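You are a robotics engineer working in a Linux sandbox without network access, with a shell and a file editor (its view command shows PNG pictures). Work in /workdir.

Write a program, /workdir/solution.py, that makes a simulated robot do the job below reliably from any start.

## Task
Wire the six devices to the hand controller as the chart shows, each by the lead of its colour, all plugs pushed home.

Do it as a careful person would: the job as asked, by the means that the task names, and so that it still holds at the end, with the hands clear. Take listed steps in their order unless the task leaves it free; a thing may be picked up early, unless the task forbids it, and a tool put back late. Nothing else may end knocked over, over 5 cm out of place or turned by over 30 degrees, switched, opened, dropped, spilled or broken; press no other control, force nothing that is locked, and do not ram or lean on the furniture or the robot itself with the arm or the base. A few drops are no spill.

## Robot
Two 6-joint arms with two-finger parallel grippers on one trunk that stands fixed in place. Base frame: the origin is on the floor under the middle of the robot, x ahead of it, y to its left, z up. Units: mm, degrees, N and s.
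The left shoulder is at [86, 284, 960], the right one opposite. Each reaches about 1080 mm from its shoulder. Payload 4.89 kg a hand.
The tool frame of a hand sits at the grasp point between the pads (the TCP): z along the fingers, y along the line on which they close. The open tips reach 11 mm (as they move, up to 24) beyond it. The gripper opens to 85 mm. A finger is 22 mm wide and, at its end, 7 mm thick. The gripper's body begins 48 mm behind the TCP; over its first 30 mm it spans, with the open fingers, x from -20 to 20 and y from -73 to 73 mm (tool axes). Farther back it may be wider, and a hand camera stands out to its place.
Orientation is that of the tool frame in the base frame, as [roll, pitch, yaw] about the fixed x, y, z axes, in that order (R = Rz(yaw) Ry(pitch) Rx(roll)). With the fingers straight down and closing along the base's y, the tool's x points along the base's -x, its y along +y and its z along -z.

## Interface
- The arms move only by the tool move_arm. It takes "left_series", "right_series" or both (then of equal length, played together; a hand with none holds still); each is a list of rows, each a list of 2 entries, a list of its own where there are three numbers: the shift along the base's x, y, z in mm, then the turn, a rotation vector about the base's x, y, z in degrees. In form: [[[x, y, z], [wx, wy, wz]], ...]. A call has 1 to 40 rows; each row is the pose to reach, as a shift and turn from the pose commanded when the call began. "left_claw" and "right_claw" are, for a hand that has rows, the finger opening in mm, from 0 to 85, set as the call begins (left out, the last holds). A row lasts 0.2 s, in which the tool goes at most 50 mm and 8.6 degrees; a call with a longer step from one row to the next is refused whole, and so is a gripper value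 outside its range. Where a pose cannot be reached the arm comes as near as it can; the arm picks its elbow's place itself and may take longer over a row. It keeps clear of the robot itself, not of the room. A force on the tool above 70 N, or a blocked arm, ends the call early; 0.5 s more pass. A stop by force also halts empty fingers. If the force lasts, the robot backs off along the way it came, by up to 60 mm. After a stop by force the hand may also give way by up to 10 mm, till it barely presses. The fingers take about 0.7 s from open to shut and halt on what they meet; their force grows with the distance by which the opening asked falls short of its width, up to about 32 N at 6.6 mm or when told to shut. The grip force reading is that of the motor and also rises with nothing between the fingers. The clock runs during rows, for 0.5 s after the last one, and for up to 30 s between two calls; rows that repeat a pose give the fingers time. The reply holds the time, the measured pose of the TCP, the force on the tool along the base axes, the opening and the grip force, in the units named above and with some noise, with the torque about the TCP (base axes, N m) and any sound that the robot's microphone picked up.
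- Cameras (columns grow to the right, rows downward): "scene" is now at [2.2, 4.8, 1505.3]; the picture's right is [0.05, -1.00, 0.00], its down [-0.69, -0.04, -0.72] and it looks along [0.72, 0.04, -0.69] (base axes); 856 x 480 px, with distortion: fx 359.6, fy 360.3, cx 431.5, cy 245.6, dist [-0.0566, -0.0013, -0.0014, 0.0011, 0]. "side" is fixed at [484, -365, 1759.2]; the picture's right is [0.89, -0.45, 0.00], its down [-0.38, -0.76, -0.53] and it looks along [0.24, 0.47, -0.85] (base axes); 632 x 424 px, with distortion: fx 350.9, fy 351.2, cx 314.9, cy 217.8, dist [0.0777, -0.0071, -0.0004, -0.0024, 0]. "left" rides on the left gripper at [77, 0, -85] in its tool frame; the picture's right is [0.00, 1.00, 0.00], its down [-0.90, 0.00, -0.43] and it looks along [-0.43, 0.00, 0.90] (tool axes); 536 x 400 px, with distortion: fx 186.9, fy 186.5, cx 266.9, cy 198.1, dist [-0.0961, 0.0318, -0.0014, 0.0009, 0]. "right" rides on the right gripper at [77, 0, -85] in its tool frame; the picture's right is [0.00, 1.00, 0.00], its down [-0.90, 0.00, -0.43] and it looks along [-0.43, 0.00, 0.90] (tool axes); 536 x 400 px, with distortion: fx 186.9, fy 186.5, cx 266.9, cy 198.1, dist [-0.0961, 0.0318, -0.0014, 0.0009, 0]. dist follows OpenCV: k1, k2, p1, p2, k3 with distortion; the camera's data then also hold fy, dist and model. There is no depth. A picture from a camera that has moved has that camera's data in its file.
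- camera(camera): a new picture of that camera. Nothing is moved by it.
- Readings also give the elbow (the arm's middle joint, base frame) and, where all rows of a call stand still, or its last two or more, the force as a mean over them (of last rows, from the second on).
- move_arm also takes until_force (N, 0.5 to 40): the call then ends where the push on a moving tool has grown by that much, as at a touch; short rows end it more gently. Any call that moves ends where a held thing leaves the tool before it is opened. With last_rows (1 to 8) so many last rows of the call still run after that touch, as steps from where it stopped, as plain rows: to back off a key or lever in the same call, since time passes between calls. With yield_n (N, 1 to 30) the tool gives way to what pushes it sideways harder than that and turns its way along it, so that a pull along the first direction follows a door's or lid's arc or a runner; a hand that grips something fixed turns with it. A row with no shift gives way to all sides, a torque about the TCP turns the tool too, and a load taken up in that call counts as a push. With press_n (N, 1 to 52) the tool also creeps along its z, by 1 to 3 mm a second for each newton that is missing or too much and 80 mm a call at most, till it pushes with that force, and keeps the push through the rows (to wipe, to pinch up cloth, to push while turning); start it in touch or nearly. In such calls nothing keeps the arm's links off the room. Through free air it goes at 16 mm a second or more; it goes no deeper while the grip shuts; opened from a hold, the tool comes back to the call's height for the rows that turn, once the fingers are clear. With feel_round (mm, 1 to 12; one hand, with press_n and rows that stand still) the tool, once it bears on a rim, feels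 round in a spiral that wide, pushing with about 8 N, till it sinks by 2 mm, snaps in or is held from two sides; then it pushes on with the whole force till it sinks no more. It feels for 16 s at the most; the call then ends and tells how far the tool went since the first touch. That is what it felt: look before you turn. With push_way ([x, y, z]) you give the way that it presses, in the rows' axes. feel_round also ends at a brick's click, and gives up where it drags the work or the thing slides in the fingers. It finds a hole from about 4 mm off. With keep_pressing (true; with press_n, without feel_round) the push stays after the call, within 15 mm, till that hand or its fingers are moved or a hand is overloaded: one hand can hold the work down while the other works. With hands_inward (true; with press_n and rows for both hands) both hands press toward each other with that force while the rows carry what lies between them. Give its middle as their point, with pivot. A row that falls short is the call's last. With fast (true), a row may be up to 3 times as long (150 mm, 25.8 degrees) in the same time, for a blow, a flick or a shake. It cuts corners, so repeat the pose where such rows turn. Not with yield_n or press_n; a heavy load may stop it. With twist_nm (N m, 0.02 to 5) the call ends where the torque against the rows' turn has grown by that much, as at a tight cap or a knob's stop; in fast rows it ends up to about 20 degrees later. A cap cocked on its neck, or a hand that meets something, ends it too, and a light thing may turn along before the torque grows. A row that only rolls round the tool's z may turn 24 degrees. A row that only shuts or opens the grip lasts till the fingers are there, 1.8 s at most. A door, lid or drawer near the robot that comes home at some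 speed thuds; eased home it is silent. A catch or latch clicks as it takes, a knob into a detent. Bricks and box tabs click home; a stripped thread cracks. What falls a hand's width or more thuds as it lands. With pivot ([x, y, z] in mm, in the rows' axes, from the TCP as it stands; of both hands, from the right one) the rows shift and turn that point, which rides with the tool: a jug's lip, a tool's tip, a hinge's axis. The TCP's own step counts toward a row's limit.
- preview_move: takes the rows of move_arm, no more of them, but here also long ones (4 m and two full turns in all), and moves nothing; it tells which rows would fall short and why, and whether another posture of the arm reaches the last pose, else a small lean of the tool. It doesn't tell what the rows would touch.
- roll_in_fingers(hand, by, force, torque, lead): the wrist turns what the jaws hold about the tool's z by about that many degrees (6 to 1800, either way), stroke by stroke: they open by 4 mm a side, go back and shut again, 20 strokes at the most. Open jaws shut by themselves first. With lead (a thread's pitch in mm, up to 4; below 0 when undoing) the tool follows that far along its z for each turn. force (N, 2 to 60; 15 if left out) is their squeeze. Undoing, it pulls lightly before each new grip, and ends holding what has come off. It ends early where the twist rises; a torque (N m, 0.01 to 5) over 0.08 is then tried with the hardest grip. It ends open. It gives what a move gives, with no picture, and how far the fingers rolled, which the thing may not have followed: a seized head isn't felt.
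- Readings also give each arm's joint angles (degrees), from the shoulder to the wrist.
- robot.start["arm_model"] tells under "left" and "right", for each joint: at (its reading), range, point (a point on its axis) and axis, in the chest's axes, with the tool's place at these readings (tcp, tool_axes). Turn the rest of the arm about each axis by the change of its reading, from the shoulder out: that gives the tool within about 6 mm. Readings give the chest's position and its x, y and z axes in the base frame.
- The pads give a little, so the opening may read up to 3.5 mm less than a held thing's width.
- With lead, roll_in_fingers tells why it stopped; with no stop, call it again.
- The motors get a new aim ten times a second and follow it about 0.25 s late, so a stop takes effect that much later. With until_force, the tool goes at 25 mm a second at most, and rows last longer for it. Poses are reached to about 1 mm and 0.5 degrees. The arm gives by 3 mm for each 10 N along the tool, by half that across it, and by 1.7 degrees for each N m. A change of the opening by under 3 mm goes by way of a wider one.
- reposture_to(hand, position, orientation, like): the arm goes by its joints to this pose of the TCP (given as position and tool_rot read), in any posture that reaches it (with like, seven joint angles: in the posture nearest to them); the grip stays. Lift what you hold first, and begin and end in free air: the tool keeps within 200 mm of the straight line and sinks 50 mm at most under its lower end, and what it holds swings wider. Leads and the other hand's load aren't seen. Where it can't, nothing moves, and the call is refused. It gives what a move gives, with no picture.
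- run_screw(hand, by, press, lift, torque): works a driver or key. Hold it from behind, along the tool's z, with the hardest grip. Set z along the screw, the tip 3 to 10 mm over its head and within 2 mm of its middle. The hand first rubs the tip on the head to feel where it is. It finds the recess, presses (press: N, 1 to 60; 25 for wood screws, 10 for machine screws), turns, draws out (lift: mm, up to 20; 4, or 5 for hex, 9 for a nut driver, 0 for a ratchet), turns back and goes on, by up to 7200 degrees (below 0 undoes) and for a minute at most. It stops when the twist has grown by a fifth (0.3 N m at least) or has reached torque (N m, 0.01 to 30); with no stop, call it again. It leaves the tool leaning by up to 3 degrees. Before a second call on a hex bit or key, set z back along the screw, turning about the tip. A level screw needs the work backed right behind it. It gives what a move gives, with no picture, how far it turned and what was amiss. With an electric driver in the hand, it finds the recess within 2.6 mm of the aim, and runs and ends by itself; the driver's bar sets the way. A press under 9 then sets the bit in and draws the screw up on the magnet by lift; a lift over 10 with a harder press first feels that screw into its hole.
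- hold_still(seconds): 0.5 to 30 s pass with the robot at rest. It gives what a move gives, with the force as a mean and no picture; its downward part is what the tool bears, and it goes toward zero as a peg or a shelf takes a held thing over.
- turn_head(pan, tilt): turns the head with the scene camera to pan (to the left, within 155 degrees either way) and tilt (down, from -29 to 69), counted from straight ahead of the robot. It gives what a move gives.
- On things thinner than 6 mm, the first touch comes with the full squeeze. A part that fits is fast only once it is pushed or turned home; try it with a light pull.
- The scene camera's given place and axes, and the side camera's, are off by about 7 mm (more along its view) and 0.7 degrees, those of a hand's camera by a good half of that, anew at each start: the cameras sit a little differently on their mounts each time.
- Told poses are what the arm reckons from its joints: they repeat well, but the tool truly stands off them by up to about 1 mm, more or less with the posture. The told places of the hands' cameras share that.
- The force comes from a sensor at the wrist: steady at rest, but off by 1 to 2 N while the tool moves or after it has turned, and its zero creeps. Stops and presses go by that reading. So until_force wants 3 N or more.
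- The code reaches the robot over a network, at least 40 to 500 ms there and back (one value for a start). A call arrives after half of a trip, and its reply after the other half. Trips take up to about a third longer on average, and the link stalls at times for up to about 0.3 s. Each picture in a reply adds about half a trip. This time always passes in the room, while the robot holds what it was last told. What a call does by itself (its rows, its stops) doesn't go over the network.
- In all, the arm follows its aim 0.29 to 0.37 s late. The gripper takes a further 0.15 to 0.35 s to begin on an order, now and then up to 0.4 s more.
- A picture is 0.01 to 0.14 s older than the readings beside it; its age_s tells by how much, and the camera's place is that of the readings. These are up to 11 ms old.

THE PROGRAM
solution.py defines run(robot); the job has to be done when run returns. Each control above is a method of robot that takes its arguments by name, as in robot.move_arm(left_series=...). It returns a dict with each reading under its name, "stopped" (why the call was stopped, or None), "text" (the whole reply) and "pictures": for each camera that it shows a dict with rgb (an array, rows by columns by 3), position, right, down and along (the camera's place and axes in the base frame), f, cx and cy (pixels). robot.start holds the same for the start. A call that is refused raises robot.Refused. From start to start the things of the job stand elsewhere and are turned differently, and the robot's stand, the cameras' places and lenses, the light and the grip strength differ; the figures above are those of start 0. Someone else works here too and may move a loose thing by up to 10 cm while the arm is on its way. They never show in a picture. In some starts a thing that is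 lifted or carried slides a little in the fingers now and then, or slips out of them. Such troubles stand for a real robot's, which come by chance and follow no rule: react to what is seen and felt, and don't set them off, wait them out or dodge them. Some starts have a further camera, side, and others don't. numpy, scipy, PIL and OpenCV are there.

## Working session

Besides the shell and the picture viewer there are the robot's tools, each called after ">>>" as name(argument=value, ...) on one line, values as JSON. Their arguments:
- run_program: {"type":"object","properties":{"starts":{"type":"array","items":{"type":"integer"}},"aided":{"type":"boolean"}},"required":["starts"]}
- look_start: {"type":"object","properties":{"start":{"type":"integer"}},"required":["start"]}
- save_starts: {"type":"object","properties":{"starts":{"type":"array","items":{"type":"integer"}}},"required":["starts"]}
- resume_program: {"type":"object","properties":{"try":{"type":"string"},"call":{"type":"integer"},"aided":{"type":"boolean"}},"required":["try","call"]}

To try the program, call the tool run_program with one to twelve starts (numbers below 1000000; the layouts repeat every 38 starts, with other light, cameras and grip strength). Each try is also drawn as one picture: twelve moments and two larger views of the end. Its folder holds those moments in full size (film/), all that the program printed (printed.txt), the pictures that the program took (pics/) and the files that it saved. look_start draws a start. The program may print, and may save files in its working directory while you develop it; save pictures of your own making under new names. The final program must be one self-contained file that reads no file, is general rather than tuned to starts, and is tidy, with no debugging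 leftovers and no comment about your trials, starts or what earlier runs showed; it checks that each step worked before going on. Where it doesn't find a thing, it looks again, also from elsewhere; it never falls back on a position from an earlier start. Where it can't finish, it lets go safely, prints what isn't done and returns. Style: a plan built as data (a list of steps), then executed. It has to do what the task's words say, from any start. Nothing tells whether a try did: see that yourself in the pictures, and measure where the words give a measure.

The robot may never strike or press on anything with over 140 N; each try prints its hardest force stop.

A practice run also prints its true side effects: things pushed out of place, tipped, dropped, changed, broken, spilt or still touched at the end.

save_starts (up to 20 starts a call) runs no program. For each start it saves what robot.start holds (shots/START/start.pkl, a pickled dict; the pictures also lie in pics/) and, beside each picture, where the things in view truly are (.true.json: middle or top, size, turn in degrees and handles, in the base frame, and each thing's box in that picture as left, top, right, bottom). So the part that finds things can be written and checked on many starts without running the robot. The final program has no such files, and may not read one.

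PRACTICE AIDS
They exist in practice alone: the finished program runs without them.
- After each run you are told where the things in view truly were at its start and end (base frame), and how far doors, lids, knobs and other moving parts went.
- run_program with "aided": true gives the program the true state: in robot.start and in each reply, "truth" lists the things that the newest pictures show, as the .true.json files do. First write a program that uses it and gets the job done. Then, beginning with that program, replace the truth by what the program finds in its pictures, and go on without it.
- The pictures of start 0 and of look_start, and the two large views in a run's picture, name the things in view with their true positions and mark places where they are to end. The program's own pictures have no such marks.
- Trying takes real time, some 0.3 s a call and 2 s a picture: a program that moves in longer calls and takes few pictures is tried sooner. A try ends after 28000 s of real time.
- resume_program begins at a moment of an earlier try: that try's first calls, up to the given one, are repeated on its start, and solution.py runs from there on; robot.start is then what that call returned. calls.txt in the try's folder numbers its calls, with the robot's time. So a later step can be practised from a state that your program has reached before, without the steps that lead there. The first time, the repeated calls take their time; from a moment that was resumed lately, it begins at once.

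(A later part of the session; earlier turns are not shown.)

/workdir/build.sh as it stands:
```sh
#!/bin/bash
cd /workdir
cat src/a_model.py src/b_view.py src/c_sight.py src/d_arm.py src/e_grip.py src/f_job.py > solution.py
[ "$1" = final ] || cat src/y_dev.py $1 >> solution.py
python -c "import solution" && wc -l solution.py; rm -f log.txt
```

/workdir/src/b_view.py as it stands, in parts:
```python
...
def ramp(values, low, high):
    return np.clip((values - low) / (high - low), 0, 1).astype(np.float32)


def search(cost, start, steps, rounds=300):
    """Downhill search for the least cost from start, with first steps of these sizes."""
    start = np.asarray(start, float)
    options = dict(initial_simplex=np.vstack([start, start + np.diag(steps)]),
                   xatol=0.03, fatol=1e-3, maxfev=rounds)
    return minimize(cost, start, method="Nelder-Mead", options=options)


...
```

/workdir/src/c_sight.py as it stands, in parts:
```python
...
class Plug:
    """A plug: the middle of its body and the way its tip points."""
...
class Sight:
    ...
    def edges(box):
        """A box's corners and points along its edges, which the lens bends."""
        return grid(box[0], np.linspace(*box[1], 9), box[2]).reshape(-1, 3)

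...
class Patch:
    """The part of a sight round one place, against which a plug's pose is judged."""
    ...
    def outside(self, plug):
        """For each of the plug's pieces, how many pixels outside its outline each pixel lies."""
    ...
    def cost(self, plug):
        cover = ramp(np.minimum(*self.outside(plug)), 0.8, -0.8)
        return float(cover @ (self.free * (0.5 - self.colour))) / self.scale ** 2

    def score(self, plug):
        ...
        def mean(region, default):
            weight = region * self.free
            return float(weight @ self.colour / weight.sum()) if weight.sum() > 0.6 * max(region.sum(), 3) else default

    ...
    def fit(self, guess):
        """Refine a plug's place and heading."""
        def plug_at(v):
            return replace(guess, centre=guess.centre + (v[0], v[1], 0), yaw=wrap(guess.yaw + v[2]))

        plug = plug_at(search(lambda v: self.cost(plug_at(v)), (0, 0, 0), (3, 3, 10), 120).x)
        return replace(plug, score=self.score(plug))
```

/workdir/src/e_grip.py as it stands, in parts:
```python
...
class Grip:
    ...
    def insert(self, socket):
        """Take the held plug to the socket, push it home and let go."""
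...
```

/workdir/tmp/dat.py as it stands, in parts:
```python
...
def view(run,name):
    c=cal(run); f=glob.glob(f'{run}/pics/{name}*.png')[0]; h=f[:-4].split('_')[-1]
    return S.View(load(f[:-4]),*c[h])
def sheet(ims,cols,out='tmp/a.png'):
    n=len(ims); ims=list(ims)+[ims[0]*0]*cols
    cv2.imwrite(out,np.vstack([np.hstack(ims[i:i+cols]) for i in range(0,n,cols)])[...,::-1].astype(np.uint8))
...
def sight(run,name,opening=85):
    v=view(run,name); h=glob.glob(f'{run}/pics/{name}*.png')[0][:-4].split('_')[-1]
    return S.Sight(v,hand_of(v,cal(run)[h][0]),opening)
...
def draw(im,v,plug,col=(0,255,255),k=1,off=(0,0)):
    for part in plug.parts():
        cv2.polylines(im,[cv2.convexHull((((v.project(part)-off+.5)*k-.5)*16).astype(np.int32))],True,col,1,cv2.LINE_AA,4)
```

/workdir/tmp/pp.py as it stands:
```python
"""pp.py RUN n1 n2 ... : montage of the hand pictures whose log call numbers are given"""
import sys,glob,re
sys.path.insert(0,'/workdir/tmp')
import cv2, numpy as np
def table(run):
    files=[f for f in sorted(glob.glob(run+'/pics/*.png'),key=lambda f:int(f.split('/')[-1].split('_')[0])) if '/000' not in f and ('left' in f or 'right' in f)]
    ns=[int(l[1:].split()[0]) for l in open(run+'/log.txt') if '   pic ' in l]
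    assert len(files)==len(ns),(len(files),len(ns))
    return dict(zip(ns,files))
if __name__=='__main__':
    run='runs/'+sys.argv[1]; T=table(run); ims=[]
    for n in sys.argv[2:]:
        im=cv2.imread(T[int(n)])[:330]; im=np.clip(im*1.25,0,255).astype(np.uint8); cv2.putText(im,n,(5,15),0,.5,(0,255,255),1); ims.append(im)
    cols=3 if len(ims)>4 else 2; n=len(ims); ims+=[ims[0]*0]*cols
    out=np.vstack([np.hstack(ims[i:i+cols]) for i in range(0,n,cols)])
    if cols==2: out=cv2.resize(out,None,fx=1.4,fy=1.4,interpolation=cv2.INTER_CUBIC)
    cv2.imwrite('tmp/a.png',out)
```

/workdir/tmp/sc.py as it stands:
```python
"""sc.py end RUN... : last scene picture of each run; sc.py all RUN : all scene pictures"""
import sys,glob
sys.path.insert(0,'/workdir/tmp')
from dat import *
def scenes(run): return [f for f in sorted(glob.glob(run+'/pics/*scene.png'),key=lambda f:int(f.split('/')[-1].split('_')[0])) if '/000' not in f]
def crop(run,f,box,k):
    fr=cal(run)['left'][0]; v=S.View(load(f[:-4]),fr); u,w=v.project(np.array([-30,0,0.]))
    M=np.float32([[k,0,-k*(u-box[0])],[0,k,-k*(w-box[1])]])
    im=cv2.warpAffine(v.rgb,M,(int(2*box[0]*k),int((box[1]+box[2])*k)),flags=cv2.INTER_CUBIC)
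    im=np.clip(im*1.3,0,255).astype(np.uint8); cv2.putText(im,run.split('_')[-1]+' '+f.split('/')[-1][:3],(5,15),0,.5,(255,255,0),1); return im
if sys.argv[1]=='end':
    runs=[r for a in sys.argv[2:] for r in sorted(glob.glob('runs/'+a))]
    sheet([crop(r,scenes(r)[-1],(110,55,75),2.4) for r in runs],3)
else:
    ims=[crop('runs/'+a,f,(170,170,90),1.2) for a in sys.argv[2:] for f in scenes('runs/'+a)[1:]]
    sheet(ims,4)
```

```bash
cd /workdir && cat > tmp/cl2.py <<'E'
import sys; sys.path.insert(0,'tmp')
from dat import *
from pp import table
run='runs/010_start8'; print([l for l in open(run+'/log.txt') if 'black' in l][6:12])
f=table(run)[73].split('/')[-1][:-4]; s=sight(run,f,31)
p=S.Plug('black',np.array([-67.2,-221.3,5.5]),-97.9); q=S.Patch(s,'black',p.centre).fit(p); print(q, S.Patch(s,'black',p.centre).cost(p), S.Patch(s,'black',p.centre).cost(q))
ims=[]
for im in (np.clip(s.view.rgb*2.0,0,255).astype(np.uint8),(s.colours['black'][...,None]*np.ones(3)*200).astype(np.uint8)):
    im=cv2.resize(im[130:220,235:305],None,fx=6,fy=6,interpolation=cv2.INTER_CUBIC); ims.append(im.copy())
    draw(im,s.view,p,(0,255,0),6,(235,130)); draw(im,s.view,q,(255,0,0),6,(235,130)); ims.append(im)
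sheet(ims,4)
E
python tmp/cl2.py
```

```text
['[060 102]       true black plug [-36.0, -264.8, 83.4]\n', '[060 102]       true black plug [-70.3, -157.8, 449.4]\n', '[065 116]       true black [-27.3, 69.3, 31.4] 0.1 [17.0, 11.0, 49.0]\n', '[068 122] > find  black\n', '[071 126] < find [<black [-66.7, -220.2, 5.5] y-98 s0.93>]\n', '[071 126] > examine <right l20 c1.5> <black [-66.7, -220.2, 5.5] y-98 s0.93>\n']
Plug(colour='black', centre=array([ -64.42438466, -212.42469717,    5.5       ]), yaw=np.float64(-100.37095750890788), score=0.7593643218278885) -197.63366464585002 -262.93648523916426
```

View /workdir/tmp/a.png

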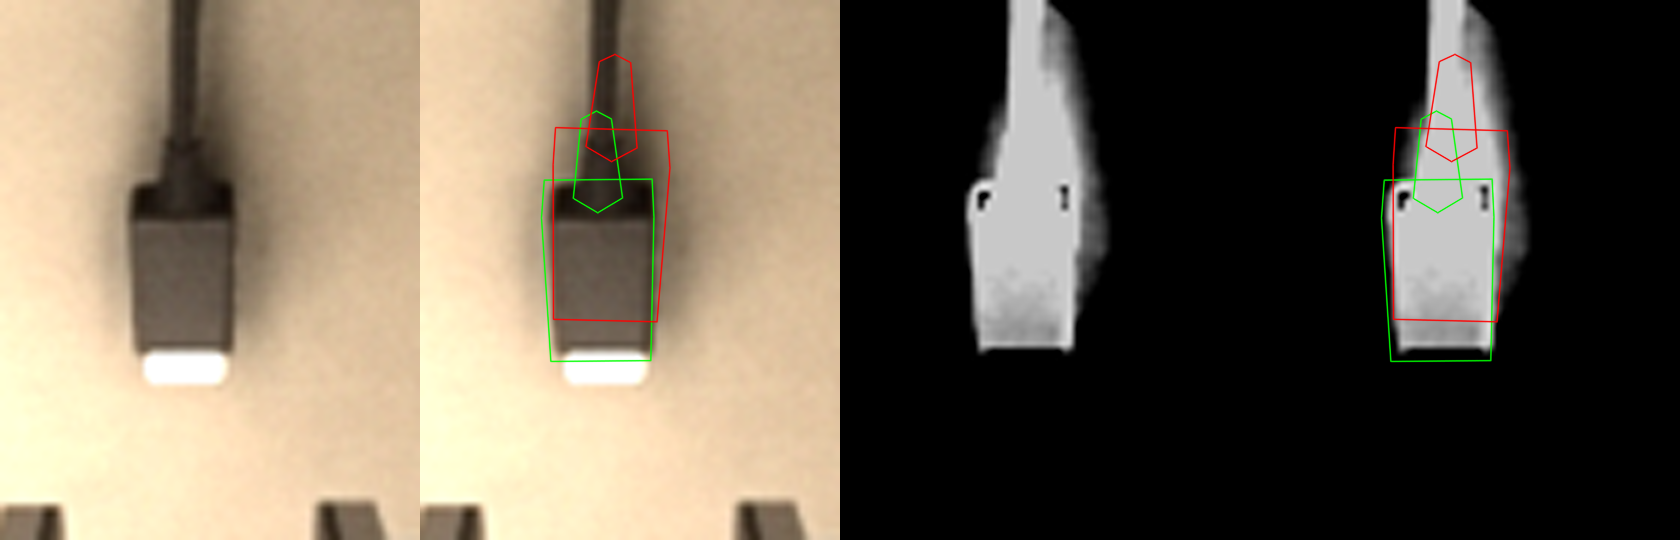

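```bash
cd /workdir && python - <<'E'
def sub(path, old, new):
    s=open(path).read(); assert s.count(old)==1,(path,old,s.count(old)); open(path,'w').write(s.replace(old,new))
C='/workdir/src/c_sight.py'
sub(C,'''        cover = ramp(np.minimum(*self.outside(plug)), 0.8, -0.8)
        return float(cover @ (self.free * (0.5 - self.colour))) / self.scale ** 2
''','''        """Least where the plug's outline covers its colour and follows that colour's edges."""
        gap = np.minimum(*self.outside(plug))
        rim = np.clip(gap / 0.8, -1, 1) * ramp(abs(gap), 1 + 2.5 * self.scale, 1)
        weights = ramp(gap, 0.8, -0.8) - 2 * rim
        return float(weights @ (self.free * (0.5 - self.colour))) / self.scale ** 2
''')
E
./build.sh; python tmp/ev.py white black | awk '{print $1,$2,$3,$6,$7,$8,$9,$10,$11}' | paste - - ; python tmp/ev.py red green yellow blue | python -c "
import sys,re,numpy as np
R=[(l.split()[2],*map(float,re.search(r'\[(.*)\]',l)[1].split()),float(l.split(']')[1].split()[0]),float(re.search(r' s(0\.\d+)',l)[1]),l) for l in sys.stdin]
for c in ('red','green','yellow','blue'):
    a=np.array([r[1:5] for r in R if r[0]==c])
    if len(a): print(c,len(a),a.mean(0).round(2),a.std(0).round(2),a[:,3].min())
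for r in R:
    if abs(r[1]+1)>2.5 or abs(r[3])>4 or r[4]<.72: print(r[5].strip())
"
```

```text
1252 solution.py
start0 227 white [-1.5 -1.1] 0 s0.87 crowd 0.00	start0 246 white [-2.1 0.6] 0 s0.87 crowd 0.00
start1 54 black [-2. 0.5] 0 s0.90 crowd 0.00	start1 217 white [0.7 0.3] 1 s0.75 crowd 0.00
start2 224 white [ 0.1 -1.2] 0 s0.74 crowd	start2 253 white [ 3.8 -0.8] 1 s0.76 crowd
start2 277 white [-1.3 -0.7] 0 s0.84 crowd 0.00	start28 54 black [-2.3 -0.3] 1 s0.88 crowd 0.00
start28 73 black [-2.6 -0. ] 0 s0.88 crowd	start28 222 white [-1.9 0.1] 0 s0.85 crowd 0.00
start28 241 white [-0.9 1.1] 0 s0.83 crowd 0.00	start34 54 black [-1. -0.3] 0 s0.89 crowd 0.00
start34 76 black [ 0.7 -0. ] 1 s0.85	start34 85 black [0.5 0.4] -1 s0.86 crowd 0.00
start34 104 black [-1.8 -0.7] 0 s0.90 crowd 0.00	start34 278 white [ 0.2 -0.9] -1 s0.84 crowd
start34 315 white [ 1. -0.3] 1 s0.65 crowd	start8 54 black [-1. 0.3] 0 s0.86 crowd 0.00
start8 73 black [-3.5 1. ] 0 s0.77 crowd	start8 248 white [1. 0.6] 1 s0.74 crowd 0.00
green 14 [-0.21  0.28  1.64  0.87] [1.68 0.66 5.49 0.06] 0.71
yellow 13 [-1.02  0.17  0.31  0.93] [0.76 0.61 0.72 0.01] 0.91
blue 14 [-0.52 -1.11 -1.57  0.85] [3.82 3.88 3.92 0.21] 0.11
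start0 193 blue 1 err [ 5.7 -1.4] -4 s0.91 crowd 0.20 0.2s
start2 191 blue 1 err [ 4.6 -0.4] -3 s0.90 crowd 0.01 0.2s
start28 213 blue 1 err [-11.5 -14.9] -15 s0.11 crowd 0.04 0.1s
start34 264 blue 1 err [ 2.9 -0.6] 0 s0.92 crowd 0.02 0.2s
start8 109 green 1 err [2.6 1.2] -4 s0.82 crowd 0.00 0.2s
start8 127 green 1 err [3.8 0.7] 9 s0.76 crowd 0.04 0.1s
start8 136 green 1 err [1.5 0.3] 19 s0.71 crowd 0.04 0.2s
```

>>> run_program(starts=[0,1,2,8,28,34], aided=true)

```text
start 0: the program ran to its end; ended at 3933 s after 1134 calls; force stops 0; side effects: none; picture: runs/012_start0/film.png
truly, at the start (base frame, mm): yellow lead middle [804.0, -214.0, 743.0]; yellow plug middle [898.0, -218.0, 746.0], turned -105.0 degrees; yellow plug middle [935.0, -263.0, 746.0], turned -98.0 degrees; blue lead middle [829.0, 420.0, 743.0]; blue plug middle [919.0, 423.0, 747.0], turned -76.0 degrees; blue plug middle [964.0, 469.0, 747.0], turned -76.0 degrees; white lead middle [823.0, 657.0, 742.0]; white plug middle [901.0, 615.0, 745.0], turned -105.0 degrees; white plug middle [963.0, 634.0, 745.0], turned -105.0 degrees; black lead middle [807.0, -159.0, 743.0]; black plug middle [883.0, -120.0, 745.0], turned -76.0 degrees; black plug middle [948.0, -135.0, 745.0], turned -80.0 degrees; green lead middle [670.0, 521.0, 742.0]; green plug middle [760.0, 511.0, 746.0], turned -84.0 degrees; green plug middle [811.0, 550.0, 746.0], turned -84.0 degrees; red lead middle [656.0, -311.0, 742.0]
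truly, at the end (base frame, mm): yellow lead middle [745.0, 272.0, 782.0]; yellow plug middle [841.0, 340.0, 825.0], turned -94.0 degrees; yellow plug middle [777.0, 173.0, 772.0], turned 90.0 degrees; blue lead middle [713.0, 283.0, 772.0]; blue plug middle [841.0, 263.0, 825.0], turned -90.0 degrees; blue plug middle [777.0, 264.0, 772.0], turned -90.0 degrees; white lead middle [743.0, 158.0, 777.0]; white plug middle [839.0, 187.0, 825.0], turned -90.0 degrees; white plug middle [774.0, 81.0, 772.0], turned -90.0 degrees; black lead middle [737.0, 135.0, 767.0]; black plug middle [838.0, 111.0, 825.0], turned -90.0 degrees; black plug middle [775.0, 219.0, 772.0], turned -90.0 degrees; green lead middle [706.0, 63.0, 773.0]; green plug middle [777.0, 35.0, 772.0], turned -90.0 degrees; green plug middle [841.0, 36.0, 825.0], turned -90.0 degrees; red lead middle [774.0, -202.0, 750.0]
POWER: the plug did not go home in POWER
the red lead: the right hand was stopped: it fell short of its aim
POWER: the plug did not go home in POWER
POWER: the plug did not go home in POWER
POWER: the plug did not go home in POWER
POWER: the plug did not go home in POWER
POWER: the plug did not go home in POWER
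POWER: the plug did not go home in POWER
POWER: the plug did not go home in POWER
POWER: the plug did not go home in POWER
POWER: the plug did not go home in POWER
POWER: the plug did not go home in POWER
POWER: the plug did not go home in POWER
POWER: the plug did not go home in POWER
POWER: the plug did not go home in POWER
POWER: the plug did not go home in POWER
POWER: the plug did not go home in POWER
POWER: the plug did not go home in POWER
POWER: the plug did not go home in POWER
POWER: the plug did not go home in POWER
POWER: the plug did not go home in POWER
POWER: the plug did not go home in POWER
POWER: the plug did not go home in POWER
POWER: the plug did not go home in POWER
POWER: the plug did not go home in POWER
POWER: the plug did not go home in POWER
POWER: the plug did not go home in POWER
POWER: the plug did not go home in POWER
POWER: the plug did not go home in POWER
Not done, no plug in: POWER, POWER SUPPLY
clock 3932.7 calls 1134

start 1: the program ran to its end; ended at 978 s after 383 calls; force stops 0; side effects: none; picture: runs/012_start1/film.png
truly, at the start (base frame, mm): yellow lead middle [633.0, -459.0, 742.0]; yellow plug middle [714.0, -419.0, 746.0], turned -77.0 degrees; yellow plug middle [775.0, -439.0, 746.0], turned -77.0 degrees; blue lead middle [776.0, 236.0, 743.0]; blue plug middle [866.0, 239.0, 747.0], turned -75.0 degrees; blue plug middle [910.0, 286.0, 747.0], turned -75.0 degrees; white lead middle [736.0, 483.0, 742.0]; white plug middle [806.0, 429.0, 745.0], turned -114.0 degrees; white plug middle [870.0, 438.0, 745.0], turned -114.0 degrees; black lead middle [694.0, -355.0, 742.0]; black plug middle [776.0, -320.0, 745.0], turned -80.0 degrees; black plug middle [836.0, -344.0, 745.0], turned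 -80.0 degrees; green lead middle [679.0, 292.0, 742.0]; green plug middle [769.0, 293.0, 746.0], turned -76.0 degrees; green plug middle [815.0, 339.0, 746.0], turned -76.0 degrees; red lead middle [799.0, -528.0, 742.0]
truly, at the end (base frame, mm): yellow lead middle [724.0, 62.0, 770.0]; yellow plug middle [777.0, -27.0, 772.0], turned -90.0 degrees; yellow plug middle [841.0, 140.0, 825.0], turned -90.0 degrees; blue lead middle [717.0, 93.0, 773.0]; blue plug middle [841.0, 64.0, 825.0], turned -90.0 degrees; blue plug middle [776.0, 65.0, 772.0], turned -90.0 degrees; white lead middle [743.0, -45.0, 776.0]; white plug middle [838.0, -12.0, 825.0], turned -90.0 degrees; white plug middle [774.0, -119.0, 772.0], turned -90.0 degrees; black lead middle [707.0, -53.0, 765.0]; black plug middle [774.0, 19.0, 772.0], turned -90.0 degrees; black plug middle [838.0, -88.0, 825.0], turned -90.0 degrees; green lead middle [717.0, -144.0, 769.0]; green plug middle [841.0, -164.0, 825.0], turned -90.0 degrees; green plug middle [777.0, -165.0, 772.0], turned -90.0 degrees; red lead middle [706.0, -165.0, 772.0]
the white lead: the white plug is not where it was seen
the white lead: the white plug is not where it was seen
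FORCE: the plug did not go home in FORCE
All twelve plugs are home.
clock 977.5 calls 383

start 2: the program ran to its end; ended at 3974 s after 1526 calls; force stops 0; side effects: none; picture: runs/012_start2/film.png
truly, at the start (base frame, mm): yellow lead middle [835.0, -452.0, 743.0]; yellow plug middle [914.0, -410.0, 746.0], turned -77.0 degrees; yellow plug middle [977.0, -428.0, 746.0], turned -75.0 degrees; blue lead middle [673.0, 220.0, 742.0]; blue plug middle [763.0, 219.0, 747.0], turned -78.0 degrees; blue plug middle [810.0, 264.0, 747.0], turned -78.0 degrees; white lead middle [702.0, 397.0, 742.0]; white plug middle [782.0, 360.0, 745.0], turned -102.0 degrees; white plug middle [843.0, 382.0, 745.0], turned -102.0 degrees; black lead middle [803.0, -371.0, 742.0]; black plug middle [874.0, -318.0, 745.0], turned -67.0 degrees; black plug middle [938.0, -328.0, 745.0], turned -67.0 degrees; green lead middle [753.0, 324.0, 742.0]; green plug middle [842.0, 305.0, 746.0], turned -89.0 degrees; green plug middle [897.0, 340.0, 746.0], turned -89.0 degrees; red lead middle [798.0, -482.0, 743.0]
truly, at the end (base frame, mm): yellow lead middle [775.0, -464.0, 750.0]; yellow plug middle [728.0, -328.0, 746.0], turned -29.0 degrees; yellow plug middle [687.0, -599.0, 746.0], turned -40.0 degrees; blue lead middle [720.0, 89.0, 771.0]; blue plug middle [841.0, 63.0, 825.0], turned -90.0 degrees; blue plug middle [777.0, 64.0, 772.0], turned -90.0 degrees; white lead middle [742.0, -30.0, 769.0]; white plug middle [838.0, -13.0, 825.0], turned -90.0 degrees; white plug middle [774.0, -119.0, 773.0], turned -91.0 degrees; black lead middle [739.0, -34.0, 775.0]; black plug middle [838.0, -89.0, 825.0], turned -90.0 degrees; black plug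 middle [774.0, 19.0, 772.0], turned -90.0 degrees; green lead middle [717.0, -142.0, 768.0]; green plug middle [841.0, -164.0, 825.0], turned -90.0 degrees; green plug middle [777.0, -165.0, 772.0], turned -90.0 degrees; red lead middle [714.0, -180.0, 783.0]
the white lead: the grip on the white plug reads 11.2 mm
LIGHT: the plug did not go home in LIGHT
LIGHT: the plug did not go home in LIGHT
the yellow lead: the grip on the yellow plug reads 16.1 mm
the yellow lead: the grip on the yellow plug reads 15.7 mm
LIGHT: the plug did not go home in LIGHT
LIGHT: the plug did not go home in LIGHT
LIGHT: the plug did not go home in LIGHT
LIGHT: the plug did not go home in LIGHT
LIGHT: the plug did not go home in LIGHT
the yellow lead: the grip on the yellow plug reads 16.8 mm
POWER: the plug did not go home in POWER
POWER: the plug did not go home in POWER
the red lead: the grip on the red plug reads 17.8 mm
the red lead: the grip on the red plug reads 18.5 mm
POWER: the plug did not go home in POWER
POWER: the plug did not go home in POWER
the red lead: the grip on the red plug reads 18.5 mm
the red lead: the grip on the red plug reads 17.8 mm
POWER: the plug did not go home in POWER
the red lead: the grip on the red plug reads 18.5 mm
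the red lead: the grip on the red plug reads 18.5 mm
LIGHT: the plug did not go home in LIGHT
LIGHT: the plug did not go home in LIGHT
LIGHT: the plug did not go home in LIGHT
LIGHT: the plug did not go home in LIGHT
LIGHT: the plug did not go home in LIGHT
the yellow lead: the grip on the yellow plug reads 16.8 mm
the yellow lead: the grip on the yellow plug reads 17.1 mm
the yellow lead: the grip on the yellow plug reads 16.8 mm
the yellow lead: the grip on the yellow plug reads 16.8 mm
the yellow lead: the grip on the yellow plug reads 16.8 mm
the yellow lead: the grip on the yellow plug reads 16.8 mm
the red lead: the grip on the red plug reads 17.5 mm
the red lead: the grip on the red plug reads 16.8 mm
Not done, no plug in: LIGHT, RING LIGHT
clock 3974.3 calls 1526

start 8: the program ran to its end; ended at 3562 s after 1222 calls; force stops 0; side effects: none; picture: runs/012_start8/film.png
truly, at the start (base frame, mm): yellow lead middle [663.0, -436.0, 744.0]; yellow plug middle [727.0, -371.0, 746.0], turned -58.0 degrees; yellow plug middle [796.0, -379.0, 746.0], turned -62.0 degrees; blue lead middle [650.0, 259.0, 742.0]; blue plug middle [735.0, 230.0, 747.0], turned -96.0 degrees; blue plug middle [793.0, 257.0, 747.0], turned -96.0 degrees; white lead middle [754.0, 533.0, 742.0]; white plug middle [818.0, 472.0, 745.0], turned -121.0 degrees; white plug middle [883.0, 473.0, 745.0], turned -121.0 degrees; black lead middle [841.0, -301.0, 742.0]; black plug middle [929.0, -300.0, 745.0], turned -103.0 degrees; black plug middle [975.0, -345.0, 745.0], turned -103.0 degrees; green lead middle [822.0, 434.0, 742.0]; green plug middle [885.0, 370.0, 746.0], turned -127.0 degrees; green plug middle [949.0, 364.0, 746.0], turned -127.0 degrees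; red lead middle [689.0, -460.0, 744.0]
truly, at the end (base frame, mm): yellow lead middle [641.0, -411.0, 747.0]; yellow plug middle [721.0, -287.0, 750.0], turned -46.0 degrees; yellow plug middle [694.0, -575.0, 748.0], turned 178.0 degrees; blue lead middle [703.0, 132.0, 773.0]; blue plug middle [777.0, 114.0, 772.0], turned -90.0 degrees; blue plug middle [841.0, 114.0, 825.0], turned -90.0 degrees; white lead middle [744.0, 18.0, 768.0]; white plug middle [838.0, 37.0, 825.0], turned -90.0 degrees; white plug middle [774.0, -69.0, 772.0], turned -90.0 degrees; black lead middle [743.0, 14.0, 774.0]; black plug middle [838.0, -38.0, 825.0], turned -90.0 degrees; black plug middle [774.0, 69.0, 772.0], turned -90.0 degrees; green lead middle [706.0, -86.0, 772.0]; green plug middle [777.0, -115.0, 772.0], turned -90.0 degrees; green plug middle [841.0, -114.0, 825.0], turned -90.0 degrees; red lead middle [720.0, -112.0, 775.0]
the green lead: something is in the way of the fingers at the green plug
LIGHT: the plug did not go home in LIGHT
LIGHT: the plug did not go home in LIGHT
LIGHT: the plug did not go home in LIGHT
LIGHT: the plug did not go home in LIGHT
the yellow lead: the grip on the yellow plug reads 16.8 mm
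the yellow lead: the grip on the yellow plug reads 16.8 mm
LIGHT: the plug did not go home in LIGHT
LIGHT: the plug did not go home in LIGHT
LIGHT: the plug did not go home in LIGHT
LIGHT: the plug did not go home in LIGHT
LIGHT: the plug did not go home in LIGHT
LIGHT: the plug did not go home in LIGHT
LIGHT: the plug did not go home in LIGHT
LIGHT: the plug did not go home in LIGHT
LIGHT: the plug did not go home in LIGHT
the yellow lead: the grip on the yellow plug reads 16.0 mm
the yellow lead: the grip on the yellow plug reads 16.0 mm
LIGHT: the plug did not go home in LIGHT
LIGHT: the plug did not go home in LIGHT
LIGHT: the plug did not go home in LIGHT
LIGHT: the plug did not go home in LIGHT
LIGHT: the plug did not go home in LIGHT
LIGHT: the plug did not go home in LIGHT
Not done, no plug in: LIGHT, RING LIGHT
clock 3561.2 calls 1222

start 28: the program ran to its end; ended at 772 s after 322 calls; force stops 0; side effects: none; picture: runs/012_start28/film.png
truly, at the start (base frame, mm): yellow lead middle [629.0, -375.0, 742.0]; yellow plug middle [713.0, -342.0, 746.0], turned -81.0 degrees; yellow plug middle [772.0, -366.0, 746.0], turned -81.0 degrees; blue lead middle [747.0, 238.0, 745.0]; blue plug middle [827.0, 186.0, 747.0], turned -109.0 degrees; blue plug middle [886.0, 215.0, 747.0], turned -111.0 degrees; white lead middle [644.0, 299.0, 742.0]; white plug middle [724.0, 336.0, 745.0], turned -52.0 degrees; white plug middle [747.0, 396.0, 745.0], turned -52.0 degrees; black lead middle [761.0, -399.0, 742.0]; black plug middle [845.0, -364.0, 745.0], turned -88.0 degrees; black plug middle [902.0, -396.0, 745.0], turned -88.0 degrees; green lead middle [816.0, 233.0, 742.0]; green plug middle [901.0, 268.0, 746.0], turned -54.0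 degrees; green plug middle [924.0, 327.0, 746.0], turned -57.0 degrees; red lead middle [854.0, -478.0, 742.0]
truly, at the end (base frame, mm): yellow lead middle [720.0, 14.0, 775.0]; yellow plug middle [777.0, -77.0, 772.0], turned -90.0 degrees; yellow plug middle [841.0, 90.0, 825.0], turned -90.0 degrees; blue lead middle [701.0, 25.0, 773.0]; blue plug middle [776.0, 14.0, 772.0], turned -90.0 degrees; blue plug middle [841.0, 14.0, 825.0], turned -90.0 degrees; white lead middle [712.0, -89.0, 773.0]; white plug middle [838.0, -62.0, 825.0], turned -90.0 degrees; white plug middle [774.0, -169.0, 772.0], turned -90.0 degrees; black lead middle [708.0, -110.0, 766.0]; black plug middle [774.0, -31.0, 772.0], turned -90.0 degrees; black plug middle [838.0, -139.0, 825.0], turned -90.0 degrees; green lead middle [715.0, -196.0, 768.0]; green plug middle [841.0, -214.0, 825.0], turned -90.0 degrees; green plug middle [777.0, -215.0, 772.0], turned -90.0 degrees; red lead middle [726.0, -219.0, 777.0]
All twelve plugs are home.
clock 772.0 calls 322

start 34: the program ran to its end; ended at 3785 s after 1123 calls; force stops 0; side effects: none; picture: runs/012_start34/film.png
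truly, at the start (base frame, mm): yellow lead middle [679.0, -317.0, 742.0]; yellow plug middle [767.0, -298.0, 746.0], turned -91.0 degrees; yellow plug middle [822.0, -333.0, 746.0], turned -91.0 degrees; blue lead middle [680.0, 382.0, 743.0]; blue plug middle [757.0, 336.0, 747.0], turned -108.0 degrees; blue plug middle [820.0, 351.0, 747.0], turned -108.0 degrees; white lead middle [768.0, 506.0, 744.0]; white plug middle [857.0, 505.0, 746.0], turned -75.0 degrees; white plug middle [902.0, 552.0, 745.0], turned -81.0 degrees; black lead middle [631.0, -195.0, 742.0]; black plug middle [719.0, -195.0, 745.0], turned -103.0 degrees; black plug middle [765.0, -240.0, 745.0], turned -103.0 degrees; green lead middle [786.0, 482.0, 744.0]; green plug middle [851.0, 422.0, 746.0], turned -120.0 degrees; green plug middle [918.0, 423.0, 746.0], turned -115.0 degrees; red lead middle [682.0, -387.0, 742.0]
truly, at the end (base frame, mm): yellow lead middle [719.0, 165.0, 775.0]; yellow plug middle [776.0, 73.0, 772.0], turned -91.0 degrees; yellow plug middle [841.0, 240.0, 825.0], turned -90.0 degrees; blue lead middle [701.0, 176.0, 773.0]; blue plug middle [776.0, 165.0, 772.0], turned -89.0 degrees; blue plug middle [841.0, 164.0, 825.0], turned -90.0 degrees; white lead middle [724.0, 55.0, 770.0]; white plug middle [839.0, 88.0, 825.0], turned -90.0 degrees; white plug middle [774.0, -19.0, 772.0], turned -91.0 degrees; black lead middle [733.0, 37.0, 767.0]; black plug middle [838.0, 12.0, 825.0], turned -90.0 degrees; black plug middle [774.0, 119.0, 772.0], turned -90.0 degrees; green lead middle [705.0, -38.0, 773.0]; green plug middle [777.0, -65.0, 772.0], turned -90.0 degrees; green plug middle [841.0, -64.0, 825.0], turned -90.0 degrees; red lead middle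 [765.0, -304.0, 750.0]
POWER: the plug did not go home in POWER
POWER: the plug did not go home in POWER
POWER: the plug did not go home in POWER
POWER: the plug did not go home in POWER
POWER: the plug did not go home in POWER
POWER: the plug did not go home in POWER
POWER: the plug did not go home in POWER
POWER: the plug did not go home in POWER
POWER: the plug did not go home in POWER
POWER: the plug did not go home in POWER
POWER: the plug did not go home in POWER
POWER: the plug did not go home in POWER
POWER: the plug did not go home in POWER
POWER: the plug did not go home in POWER
POWER: the plug did not go home in POWER
POWER: the plug did not go home in POWER
POWER: the plug did not go home in POWER
POWER: the plug did not go home in POWER
POWER: the plug did not go home in POWER
POWER: the plug did not go home in POWER
POWER: the plug did not go home in POWER
POWER: the plug did not go home in POWER
POWER: the plug did not go home in POWER
POWER: the plug did not go home in POWER
POWER: the plug did not go home in POWER
POWER: the plug did not go home in POWER
POWER: the plug did not go home in POWER
POWER: the plug did not go home in POWER
Not done, no plug in: POWER, POWER SUPPLY
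clock 3784.5 calls 1123
```

```bash
cd /workdir; grep -A9 "> insert.*POWER$" runs/012_start0/log.txt | cut -c1-170 | head -22; grep -A8 "> insert.*LIGHT$" runs/012_start8/log.txt | cut -c1-170 | head -19;  python tmp/sc.py end '012_*'
```

```text
[245 607] > insert <right l20 c1.5> POWER
[248 615]    go r <[-33.7, -25.0, 30.5] y-0 l20> F [-0.6, 0.1, -0.2] w 12.9 {} 
[249 618]    go r <[-18.1, -22.4, 30.9] y0 l20> F [-0.3, 3.7, -0.6] w 12.9 {'until_force': 17} the force on the tool ch
[250 636] > draw_out <right l20 c1.5> POWER
[251 639]    go r <[-43.1, -19.9, 30.4] y-3 l20> F [0.5, 0.6, -0.1] w 12.9 {} 
[251 639] !! insert the plug did not go home in POWER
[251 639] > put_down  <right l20 c1.5> POWER
[251 639] < best_spot <red [-70.0, -210.0, 6.5] y35 s0.00>
[252 641] > hoist <right l20 c1.5> <red [-70.0, -210.0, 6.5] y35 s0.00> -1
[253 655]    go r <[-68.2, -20.9, 408.9] y-3 l20> F [0.3, 0.5, -0.6] w 12.9 {'until_force': 7.0} it fell short of its aim
--
[269 712] > insert <right l20 c1.5> POWER
[272 720]    go r <[-33.9, -23.2, 31.1] y-0 l20> F [-0.5, 0.1, -0.1] w 13.3 {} 
[273 723]    go r <[-20.3, -22.0, 32.3] y-0 l20> F [-0.3, -0.3, 1.5] w 12.9 {'until_force': 17} the force on the tool ch
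[274 739]    go r <[-20.2, -21.5, 35.5] y-1 l11> F [-0.1, 0.6, 0.6] w 12.9 {'feel_round': 5} it sank and bears again,
[274 739] > draw_out <right l20 c1.5> POWER
[275 742]    go r <[-46.0, -23.5, 31.0] y-0 l20> F [0.3, 0.2, 0.7] w 12.9 {} 
[275 742] !! insert the plug did not go home in POWER
[275 742] > put_down  <right l20 c1.5> POWER
[275 742] < best_spot <red [-70.0, -210.0, 6.5] y35 s0.00>
[276 744] > hoist <right l20 c1.5> <red [-70.0, -210.0, 6.5] y35 s0.00> -1
--
[193 464] > insert <right l20 c1.5> LIGHT
[196 472]    go r <[-36.2, 23.7, 31.2] y0 l21> F [-0.5, -0.0, -0.8] w 12.0 {} 
[197 475]    go r <[-19.1, 23.1, 31.0] y-0 l20> F [-1.3, -1.3, -0.4] w 12.0 {'until_force': 17} the force on the tool ch
[198 488]    go r <[-18.8, 22.5, 33.2] y1 l16> F [-2.4, 0.1, -0.1] w 12.0 {'feel_round': 5} it sank and bears again,
[198 488] > draw_out <right l20 c1.5> LIGHT
[199 491]    go r <[-45.7, 23.2, 30.9] y-0 l20> F [0.9, 0.1, 0.6] w 12.0 {} 
[199 491] !! insert the plug did not go home in LIGHT
[199 491] > put_down  <right l20 c1.5> LIGHT
[199 491] < best_spot <yellow [-70.0, -210.0, 6.0] y35 s0.00>
--
[223 578] > insert <right l20 c1.5> LIGHT
[226 586]    go r <[-36.4, 23.9, 30.8] y-0 l20> F [-0.1, 0.5, -0.4] w 12.0 {} 
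[227 589]    go r <[-20.8, 23.2, 32.3] y-0 l20> F [-0.2, -1.1, 2.0] w 12.0 {'until_force': 17} the force on the tool ch
[228 605]    go r <[-20.4, 23.4, 35.5] y-1 l12> F [-2.5, -1.6, -0.2] w 12.0 {'feel_round': 5} it sank and bears again,
[228 605] > draw_out <right l20 c1.5> LIGHT
[229 608]    go r <[-45.4, 23.2, 30.9] y-0 l20> F [-0.1, -0.0, 0.2] w 12.0 {} 
[229 608] !! insert the plug did not go home in LIGHT
[229 608] > put_down  <right l20 c1.5> LIGHT
[229 608] < best_spot <yellow [-70.0, -210.0, 6.0] y35 s0.00>
```

View /workdir/tmp/a.png

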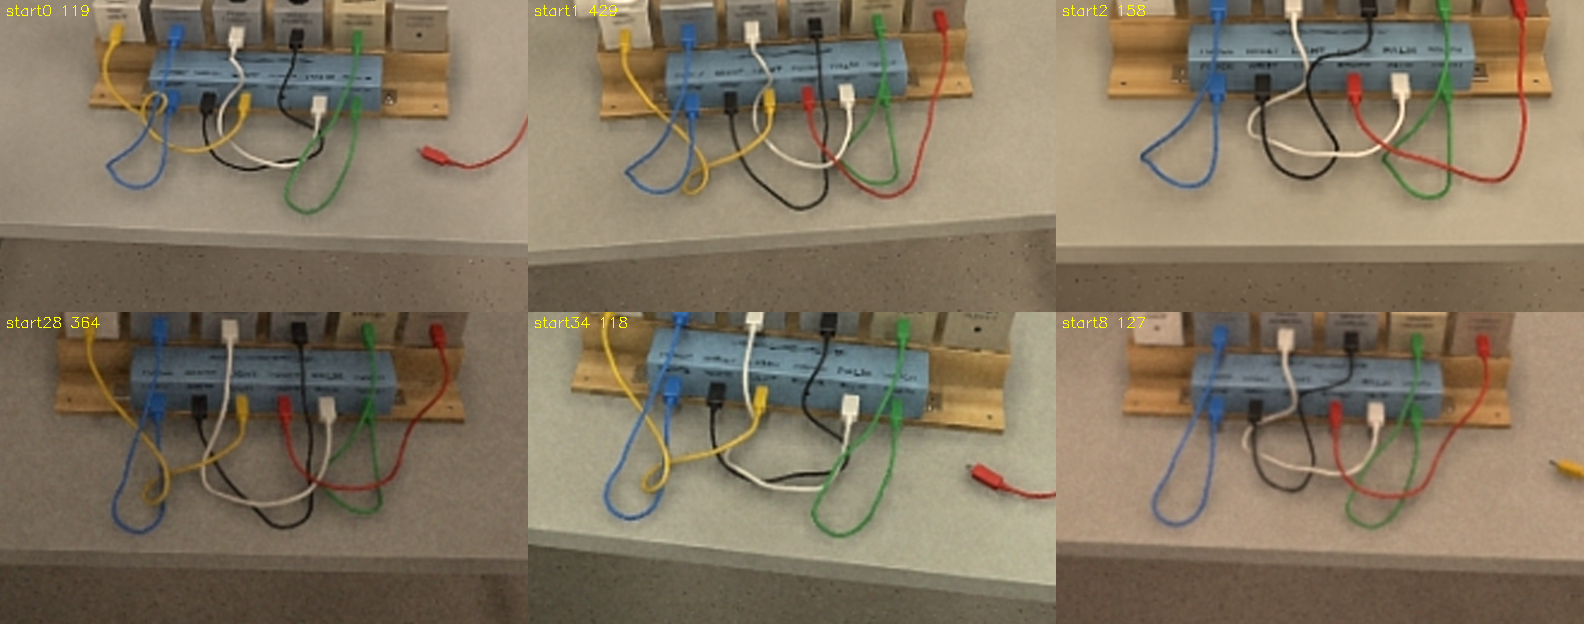

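```bash
cd /workdir && cat > tmp/land.py <<'E'
import sys,glob,re,numpy as np
P=r'<(\w+) (\[.*?\]) y(-?\d+) s([\d.]+)>'
rows=[]
for run in sorted(r for a in sys.argv[1:] for r in glob.glob('runs/'+a)):
    L=open(run+'/log.txt').read().split('\n'); pair=None; held=None; hoist=False
    for l in L:
        if '< find' in l:
            f=[(m[0],np.array(eval(m[1])),float(m[2]),float(m[3])) for m in re.findall(P,l)]
            if hoist=='in' and pair:
                o=max(pair,key=lambda p:np.linalg.norm(p[1]-held[1])); a=np.radians(held[2]); d=o[1]-held[1]; lat=-d[0]*np.sin(a)+d[1]*np.cos(a)
                if len(pair)==2 and np.linalg.norm(d)<110: rows.append((held[0],'inner' if lat*held[1][1]>0 else 'outer',run[5:],[(p[1][:2].round().astype(int).tolist(),int(p[2]),p[3]) for p in f]))
            hoist=False; pair=f
        elif '> close_on' in l: m=re.search(P,l); held=(m[1],np.array(eval(m[2])),float(m[3]))
        elif '> hoist' in l: hoist='up'
        elif '< is_fast True' in l and hoist=='up': hoist='in'
        elif '> put_down' in l: hoist=False; pair=None
for r in sorted(rows): print(*r)
E
python tmp/land.py '012_*'; grep -h -B1 -A12 "> drag" runs/012_start0/log.txt runs/012_start2/log.txt | cut -c1-150 | head -28
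```

```text
black inner 012_start1 [([-93, -178], -67, 0.89)]
black inner 012_start28 [([-78, -197], -75, 0.9)]
black outer 012_start0 [([-99, -229], -103, 0.9)]
black outer 012_start2 [([-99, -228], -102, 0.87)]
black outer 012_start34 [([-98, -229], -101, 0.84)]
black outer 012_start8 [([-116, -247], -93, 0.89)]
blue inner 012_start28 [([-109, 391], 81, 0.93)]
blue inner 012_start34 [([-134, 402], 87, 0.95)]
blue inner 012_start8 [([-79, 380], 69, 0.91)]
blue outer 012_start0 [([-99, 400], 102, 0.93)]
blue outer 012_start2 [([-100, 397], 105, 0.93)]
green inner 012_start0 [([-76, 165], 74, 0.88)]
green inner 012_start34 [([-64, 166], 72, 0.87)]
green inner 012_start8 [([-90, 216], 81, 0.92)]
green outer 012_start1 [([-113, 212], 86, 0.9)]
green outer 012_start2 [([-110, 214], 85, 0.91)]
green outer 012_start28 [([-111, 205], 90, 0.92)]
red inner 012_start1 [([-71, -298], -73, 0.9)]
red outer 012_start28 [([-103, -339], -90, 0.92)]
red outer 012_start8 [([-100, -341], -97, 0.89)]
white outer 012_start0 [([-104, 233], 103, 0.88)]
white outer 012_start1 [([-78, 250], 123, 0.76)]
white outer 012_start2 [([-78, 232], 104, 0.67)]
white outer 012_start28 [([-118, 248], 91, 0.91)]
white outer 012_start34 [([-124, 250], 91, 0.87)]
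white outer 012_start8 [([-120, 214], 116, 0.88)]
yellow inner 012_start1 [([-77, -252], -73, 0.93)]
yellow inner 012_start28 [([-75, -250], -70, 0.93)]
yellow inner 012_start34 [([-68, -253], -69, 0.89)]
yellow outer 012_start0 [([-110, -279], -80, 0.94)]
[052 87] < find [<black [94.1, -269.6, 5.5] y14 s0.88>, <black [158.4, -285.2, 5.5] y9 s0.87>]
[052 87] > drag  <black [94.1, -269.6, 5.5] y14 s0.88>
[054 90]    pic right <[69.8, -275.4, 175.1] y-0 l15> w 85.1
[054 90]       true black [93.8, -269.0, 3.3] 14.1
[054 90] < best_spot <black [64.1, -299.6, 5.5] y14 s0.88>
[055 93]    go r <[40.7, -282.2, 25.1] y12 l-0> F [0.0, -0.5, 0.4] w 22.6 {'claw': 22.0} 
[056 96]    go r <[40.4, -282.0, 0.9] y12 l-0> F [-0.1, 0.2, -0.1] w 22.6 {'until_force': 5} 
[057 98]    go r <[40.5, -282.0, 0.9] y12 l-0> F [-0.4, 0.2, 0.0] w 3.3 {'claw': 0} 
[058 102]    go r <[10.9, -312.0, 1.5] y12 l-0> F [0.3, -0.1, 0.0] w 3.3 {'until_force': 7.0} 
[059 104]    go r <[10.9, -312.0, 1.6] y12 l-0> F [-0.1, -0.2, 0.2] w 21.8 {'claw': 22.0} 
[060 104] == wire black 1 ['WRIST', 'WRIST CAMERA']
[060 104] > find  black
[063 108]    pic right <[79.1, -299.9, 175.1] y0 l15> w 85.1
[063 108]       true black [68.8, -297.1, 3.3] 12.1
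--
[052 79] < find [<black [84.3, -267.9, 5.5] y23 s0.86>, <black [148.0, -277.8, 5.5] y23 s0.85>]
[052 79] > drag  <black [84.3, -267.9, 5.5] y23 s0.86>
[054 81]    pic right <[61.7, -277.8, 174.9] y0 l15> w 85.0
[054 81]       true black [84.6, -267.7, 4.0] 23.0
[054 81] < best_spot <black [54.3, -297.9, 5.5] y23 s0.86>
[055 84]    go r <[39.7, -287.4, 25.3] y22 l0> F [0.1, -0.6, 0.7] w 22.0 {'claw': 22.0} 
[056 87]    go r <[39.7, -287.6, 0.7] y22 l0> F [0.2, 0.3, 0.4] w 22.0 {'until_force': 5} 
[057 89]    go r <[39.7, -287.6, 0.8] y22 l0> F [0.1, 0.3, 0.0] w 3.1 {'claw': 0} 
[058 92]    go r <[9.4, -317.4, 1.6] y22 l0> F [0.1, -0.1, -0.3] w 3.1 {'until_force': 7.0} 
[059 94]    go r <[9.5, -317.4, 1.7] y22 l0> F [0.5, 0.2, 0.0] w 22.0 {'claw': 22.0} 
[060 94] == wire black 1 ['WRIST', 'WRIST CAMERA']
[060 94] > find  black
[063 99]    pic right <[69.6, -297.5, 175.1] y0 l15> w 84.7
```

```bash
cd /workdir && grep -E "^ *25[2-4]\b" runs/012_start0/calls.txt | cut -c1-400; sed -n '/^\[253/,/^\[262/p' runs/012_start0/log.txt | cut -c1-160 | head -12; grep -h -A3 "fell short" runs/012_*/log.txt | grep " go " | cut -c1-140; grep -B12 -A3 "not where" runs/012_start1/log.txt | cut -c1-150 | grep -v " go " | head -30; grep -B8 "reads 11.2" runs/012_start2/log.txt | cut -c1-150
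```

```text
252 640.6 s move_arm
253 655.2 s move_arm
254 655.4 s camera
[253 655]    go r <[-68.2, -20.9, 408.9] y-3 l20> F [0.3, 0.5, -0.6] w 12.9 {'until_force': 7.0} it fell short of its aim
[253 655] !! hoist the right hand was stopped: it fell short of its aim
[254 655] > let_go 
[256 663]    go r <[-84.8, -20.4, 8.4] y-4 l20> F [0.6, 0.7, 2.6] w 12.9 {'until_force': 6} 
[257 664]    go r <[-84.8, -20.5, 6.2] y-4 l20> F [0.3, 0.5, 0.1] w 25.9 {'claw': 25.9} 
[257 664] == wire red 1 ['POWER', 'POWER SUPPLY']
[257 664] > find  red
[260 669]    pic right <[-60.0, -298.0, 174.7] y0 l5> w 85.1
[260 669] < find [<red [-85.3, -17.8, 6.5] y-11 s0.88>, <red [-136.8, -20.0, 6.5] y2 s0.70>]
[260 669] > examine <right l20 c1.5> <red [-85.3, -17.8, 6.5] y-11 s0.88>
[261 674]    go r <[-86.2, -17.5, 65.2] y-11 l20> F [-0.3, 0.4, 0.1] w 27.4 {'claw': 27} 
[262 674]    pic right <[-86.2, -17.5, 65.2] y-11 l20> w 27.4
[253 655]    go r <[-68.2, -20.9, 408.9] y-3 l20> F [0.3, 0.5, -0.6] w 12.9 {'until_force': 7.0} it fell short of its aim
[256 663]    go r <[-84.8, -20.4, 8.4] y-4 l20> F [0.6, 0.7, 2.6] w 12.9 {'until_force': 6} 
[257 664]    go r <[-84.8, -20.5, 6.2] y-4 l20> F [0.3, 0.5, 0.1] w 25.9 {'claw': 25.9} 
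[150 359] < is_fast True
[152 362] == wire white 1 ['PALM CAMERA']
[152 362] > find  white
[155 366]    pic left <[-59.7, 207.2, 175.1] y-0 l5> w 85.2
[155 366] < find [<white [-77.5, 250.2, 5.5] y123 s0.76>]
[155 366] > examine <left l20 c1.5> <white [-77.5, 250.2, 5.5] y123 s0.76>
[158 374]    pic left <[-76.8, 250.6, 65.3] y123 l20> w 31.3
[158 374]       true white [-75.5, 249.0, 12.5] 24.0
[158 374] !! examine the white plug is not where it was seen
[158 374] > let_go 
[158 374] == wire white 2 ['PALM CAMERA']
[158 374] > find  white
[161 382]    pic left <[-59.6, 251.1, 175.3] y0 l5> w 84.9
[161 382]       true white [-75.5, 249.0, 12.5] 24.0
[161 382] < find [<white [-74.4, 251.1, 5.5] y112 s0.73>]
[161 382] > examine <left l20 c1.5> <white [-74.4, 251.1, 5.5] y112 s0.73>
[163 388]    pic left <[-73.7, 251.3, 65.0] y112 l20> w 31.3
[163 388]       true white [-75.5, 249.0, 12.5] 24.0
[163 388] !! examine the white plug is not where it was seen
[164 388] > let_go 
[164 388] == wire white 3 ['PALM CAMERA']
[164 388] > find  white
[178 390] > examine <left l20 c1.5> <white [-77.6, 231.8, 5.5] y104 s0.67>
[179 396]    go l <[-76.9, 231.3, 64.3] y104 l20> F [-2.8, 0.2, 2.9] w 30.8 {'claw': 31} 
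[180 396]    pic left <[-76.9, 231.3, 64.3] y104 l20> w 30.8
[180 396]       true white [-81.4, 232.4, 7.7] 108.1
[180 396] < examine [<white [-85.3, 234.5, 5.5] y113 s0.58>, ]
[180 396] > close_on <left l20 c1.5> <white [-85.3, 234.5, 5.5] y113 s0.58>
[182 400]    go l <[-84.4, 233.8, 5.0] y113 l20> F [-0.5, 0.4, 0.3] w 30.8 {'until_force': 7} 
[183 402]    go l <[-84.4, 233.9, 5.1] y113 l20> F [-0.7, 0.4, 0.3] w 11.2 {'claw': 0} 
[183 402] !! close_on the grip on the white plug reads 11.2 mm
```

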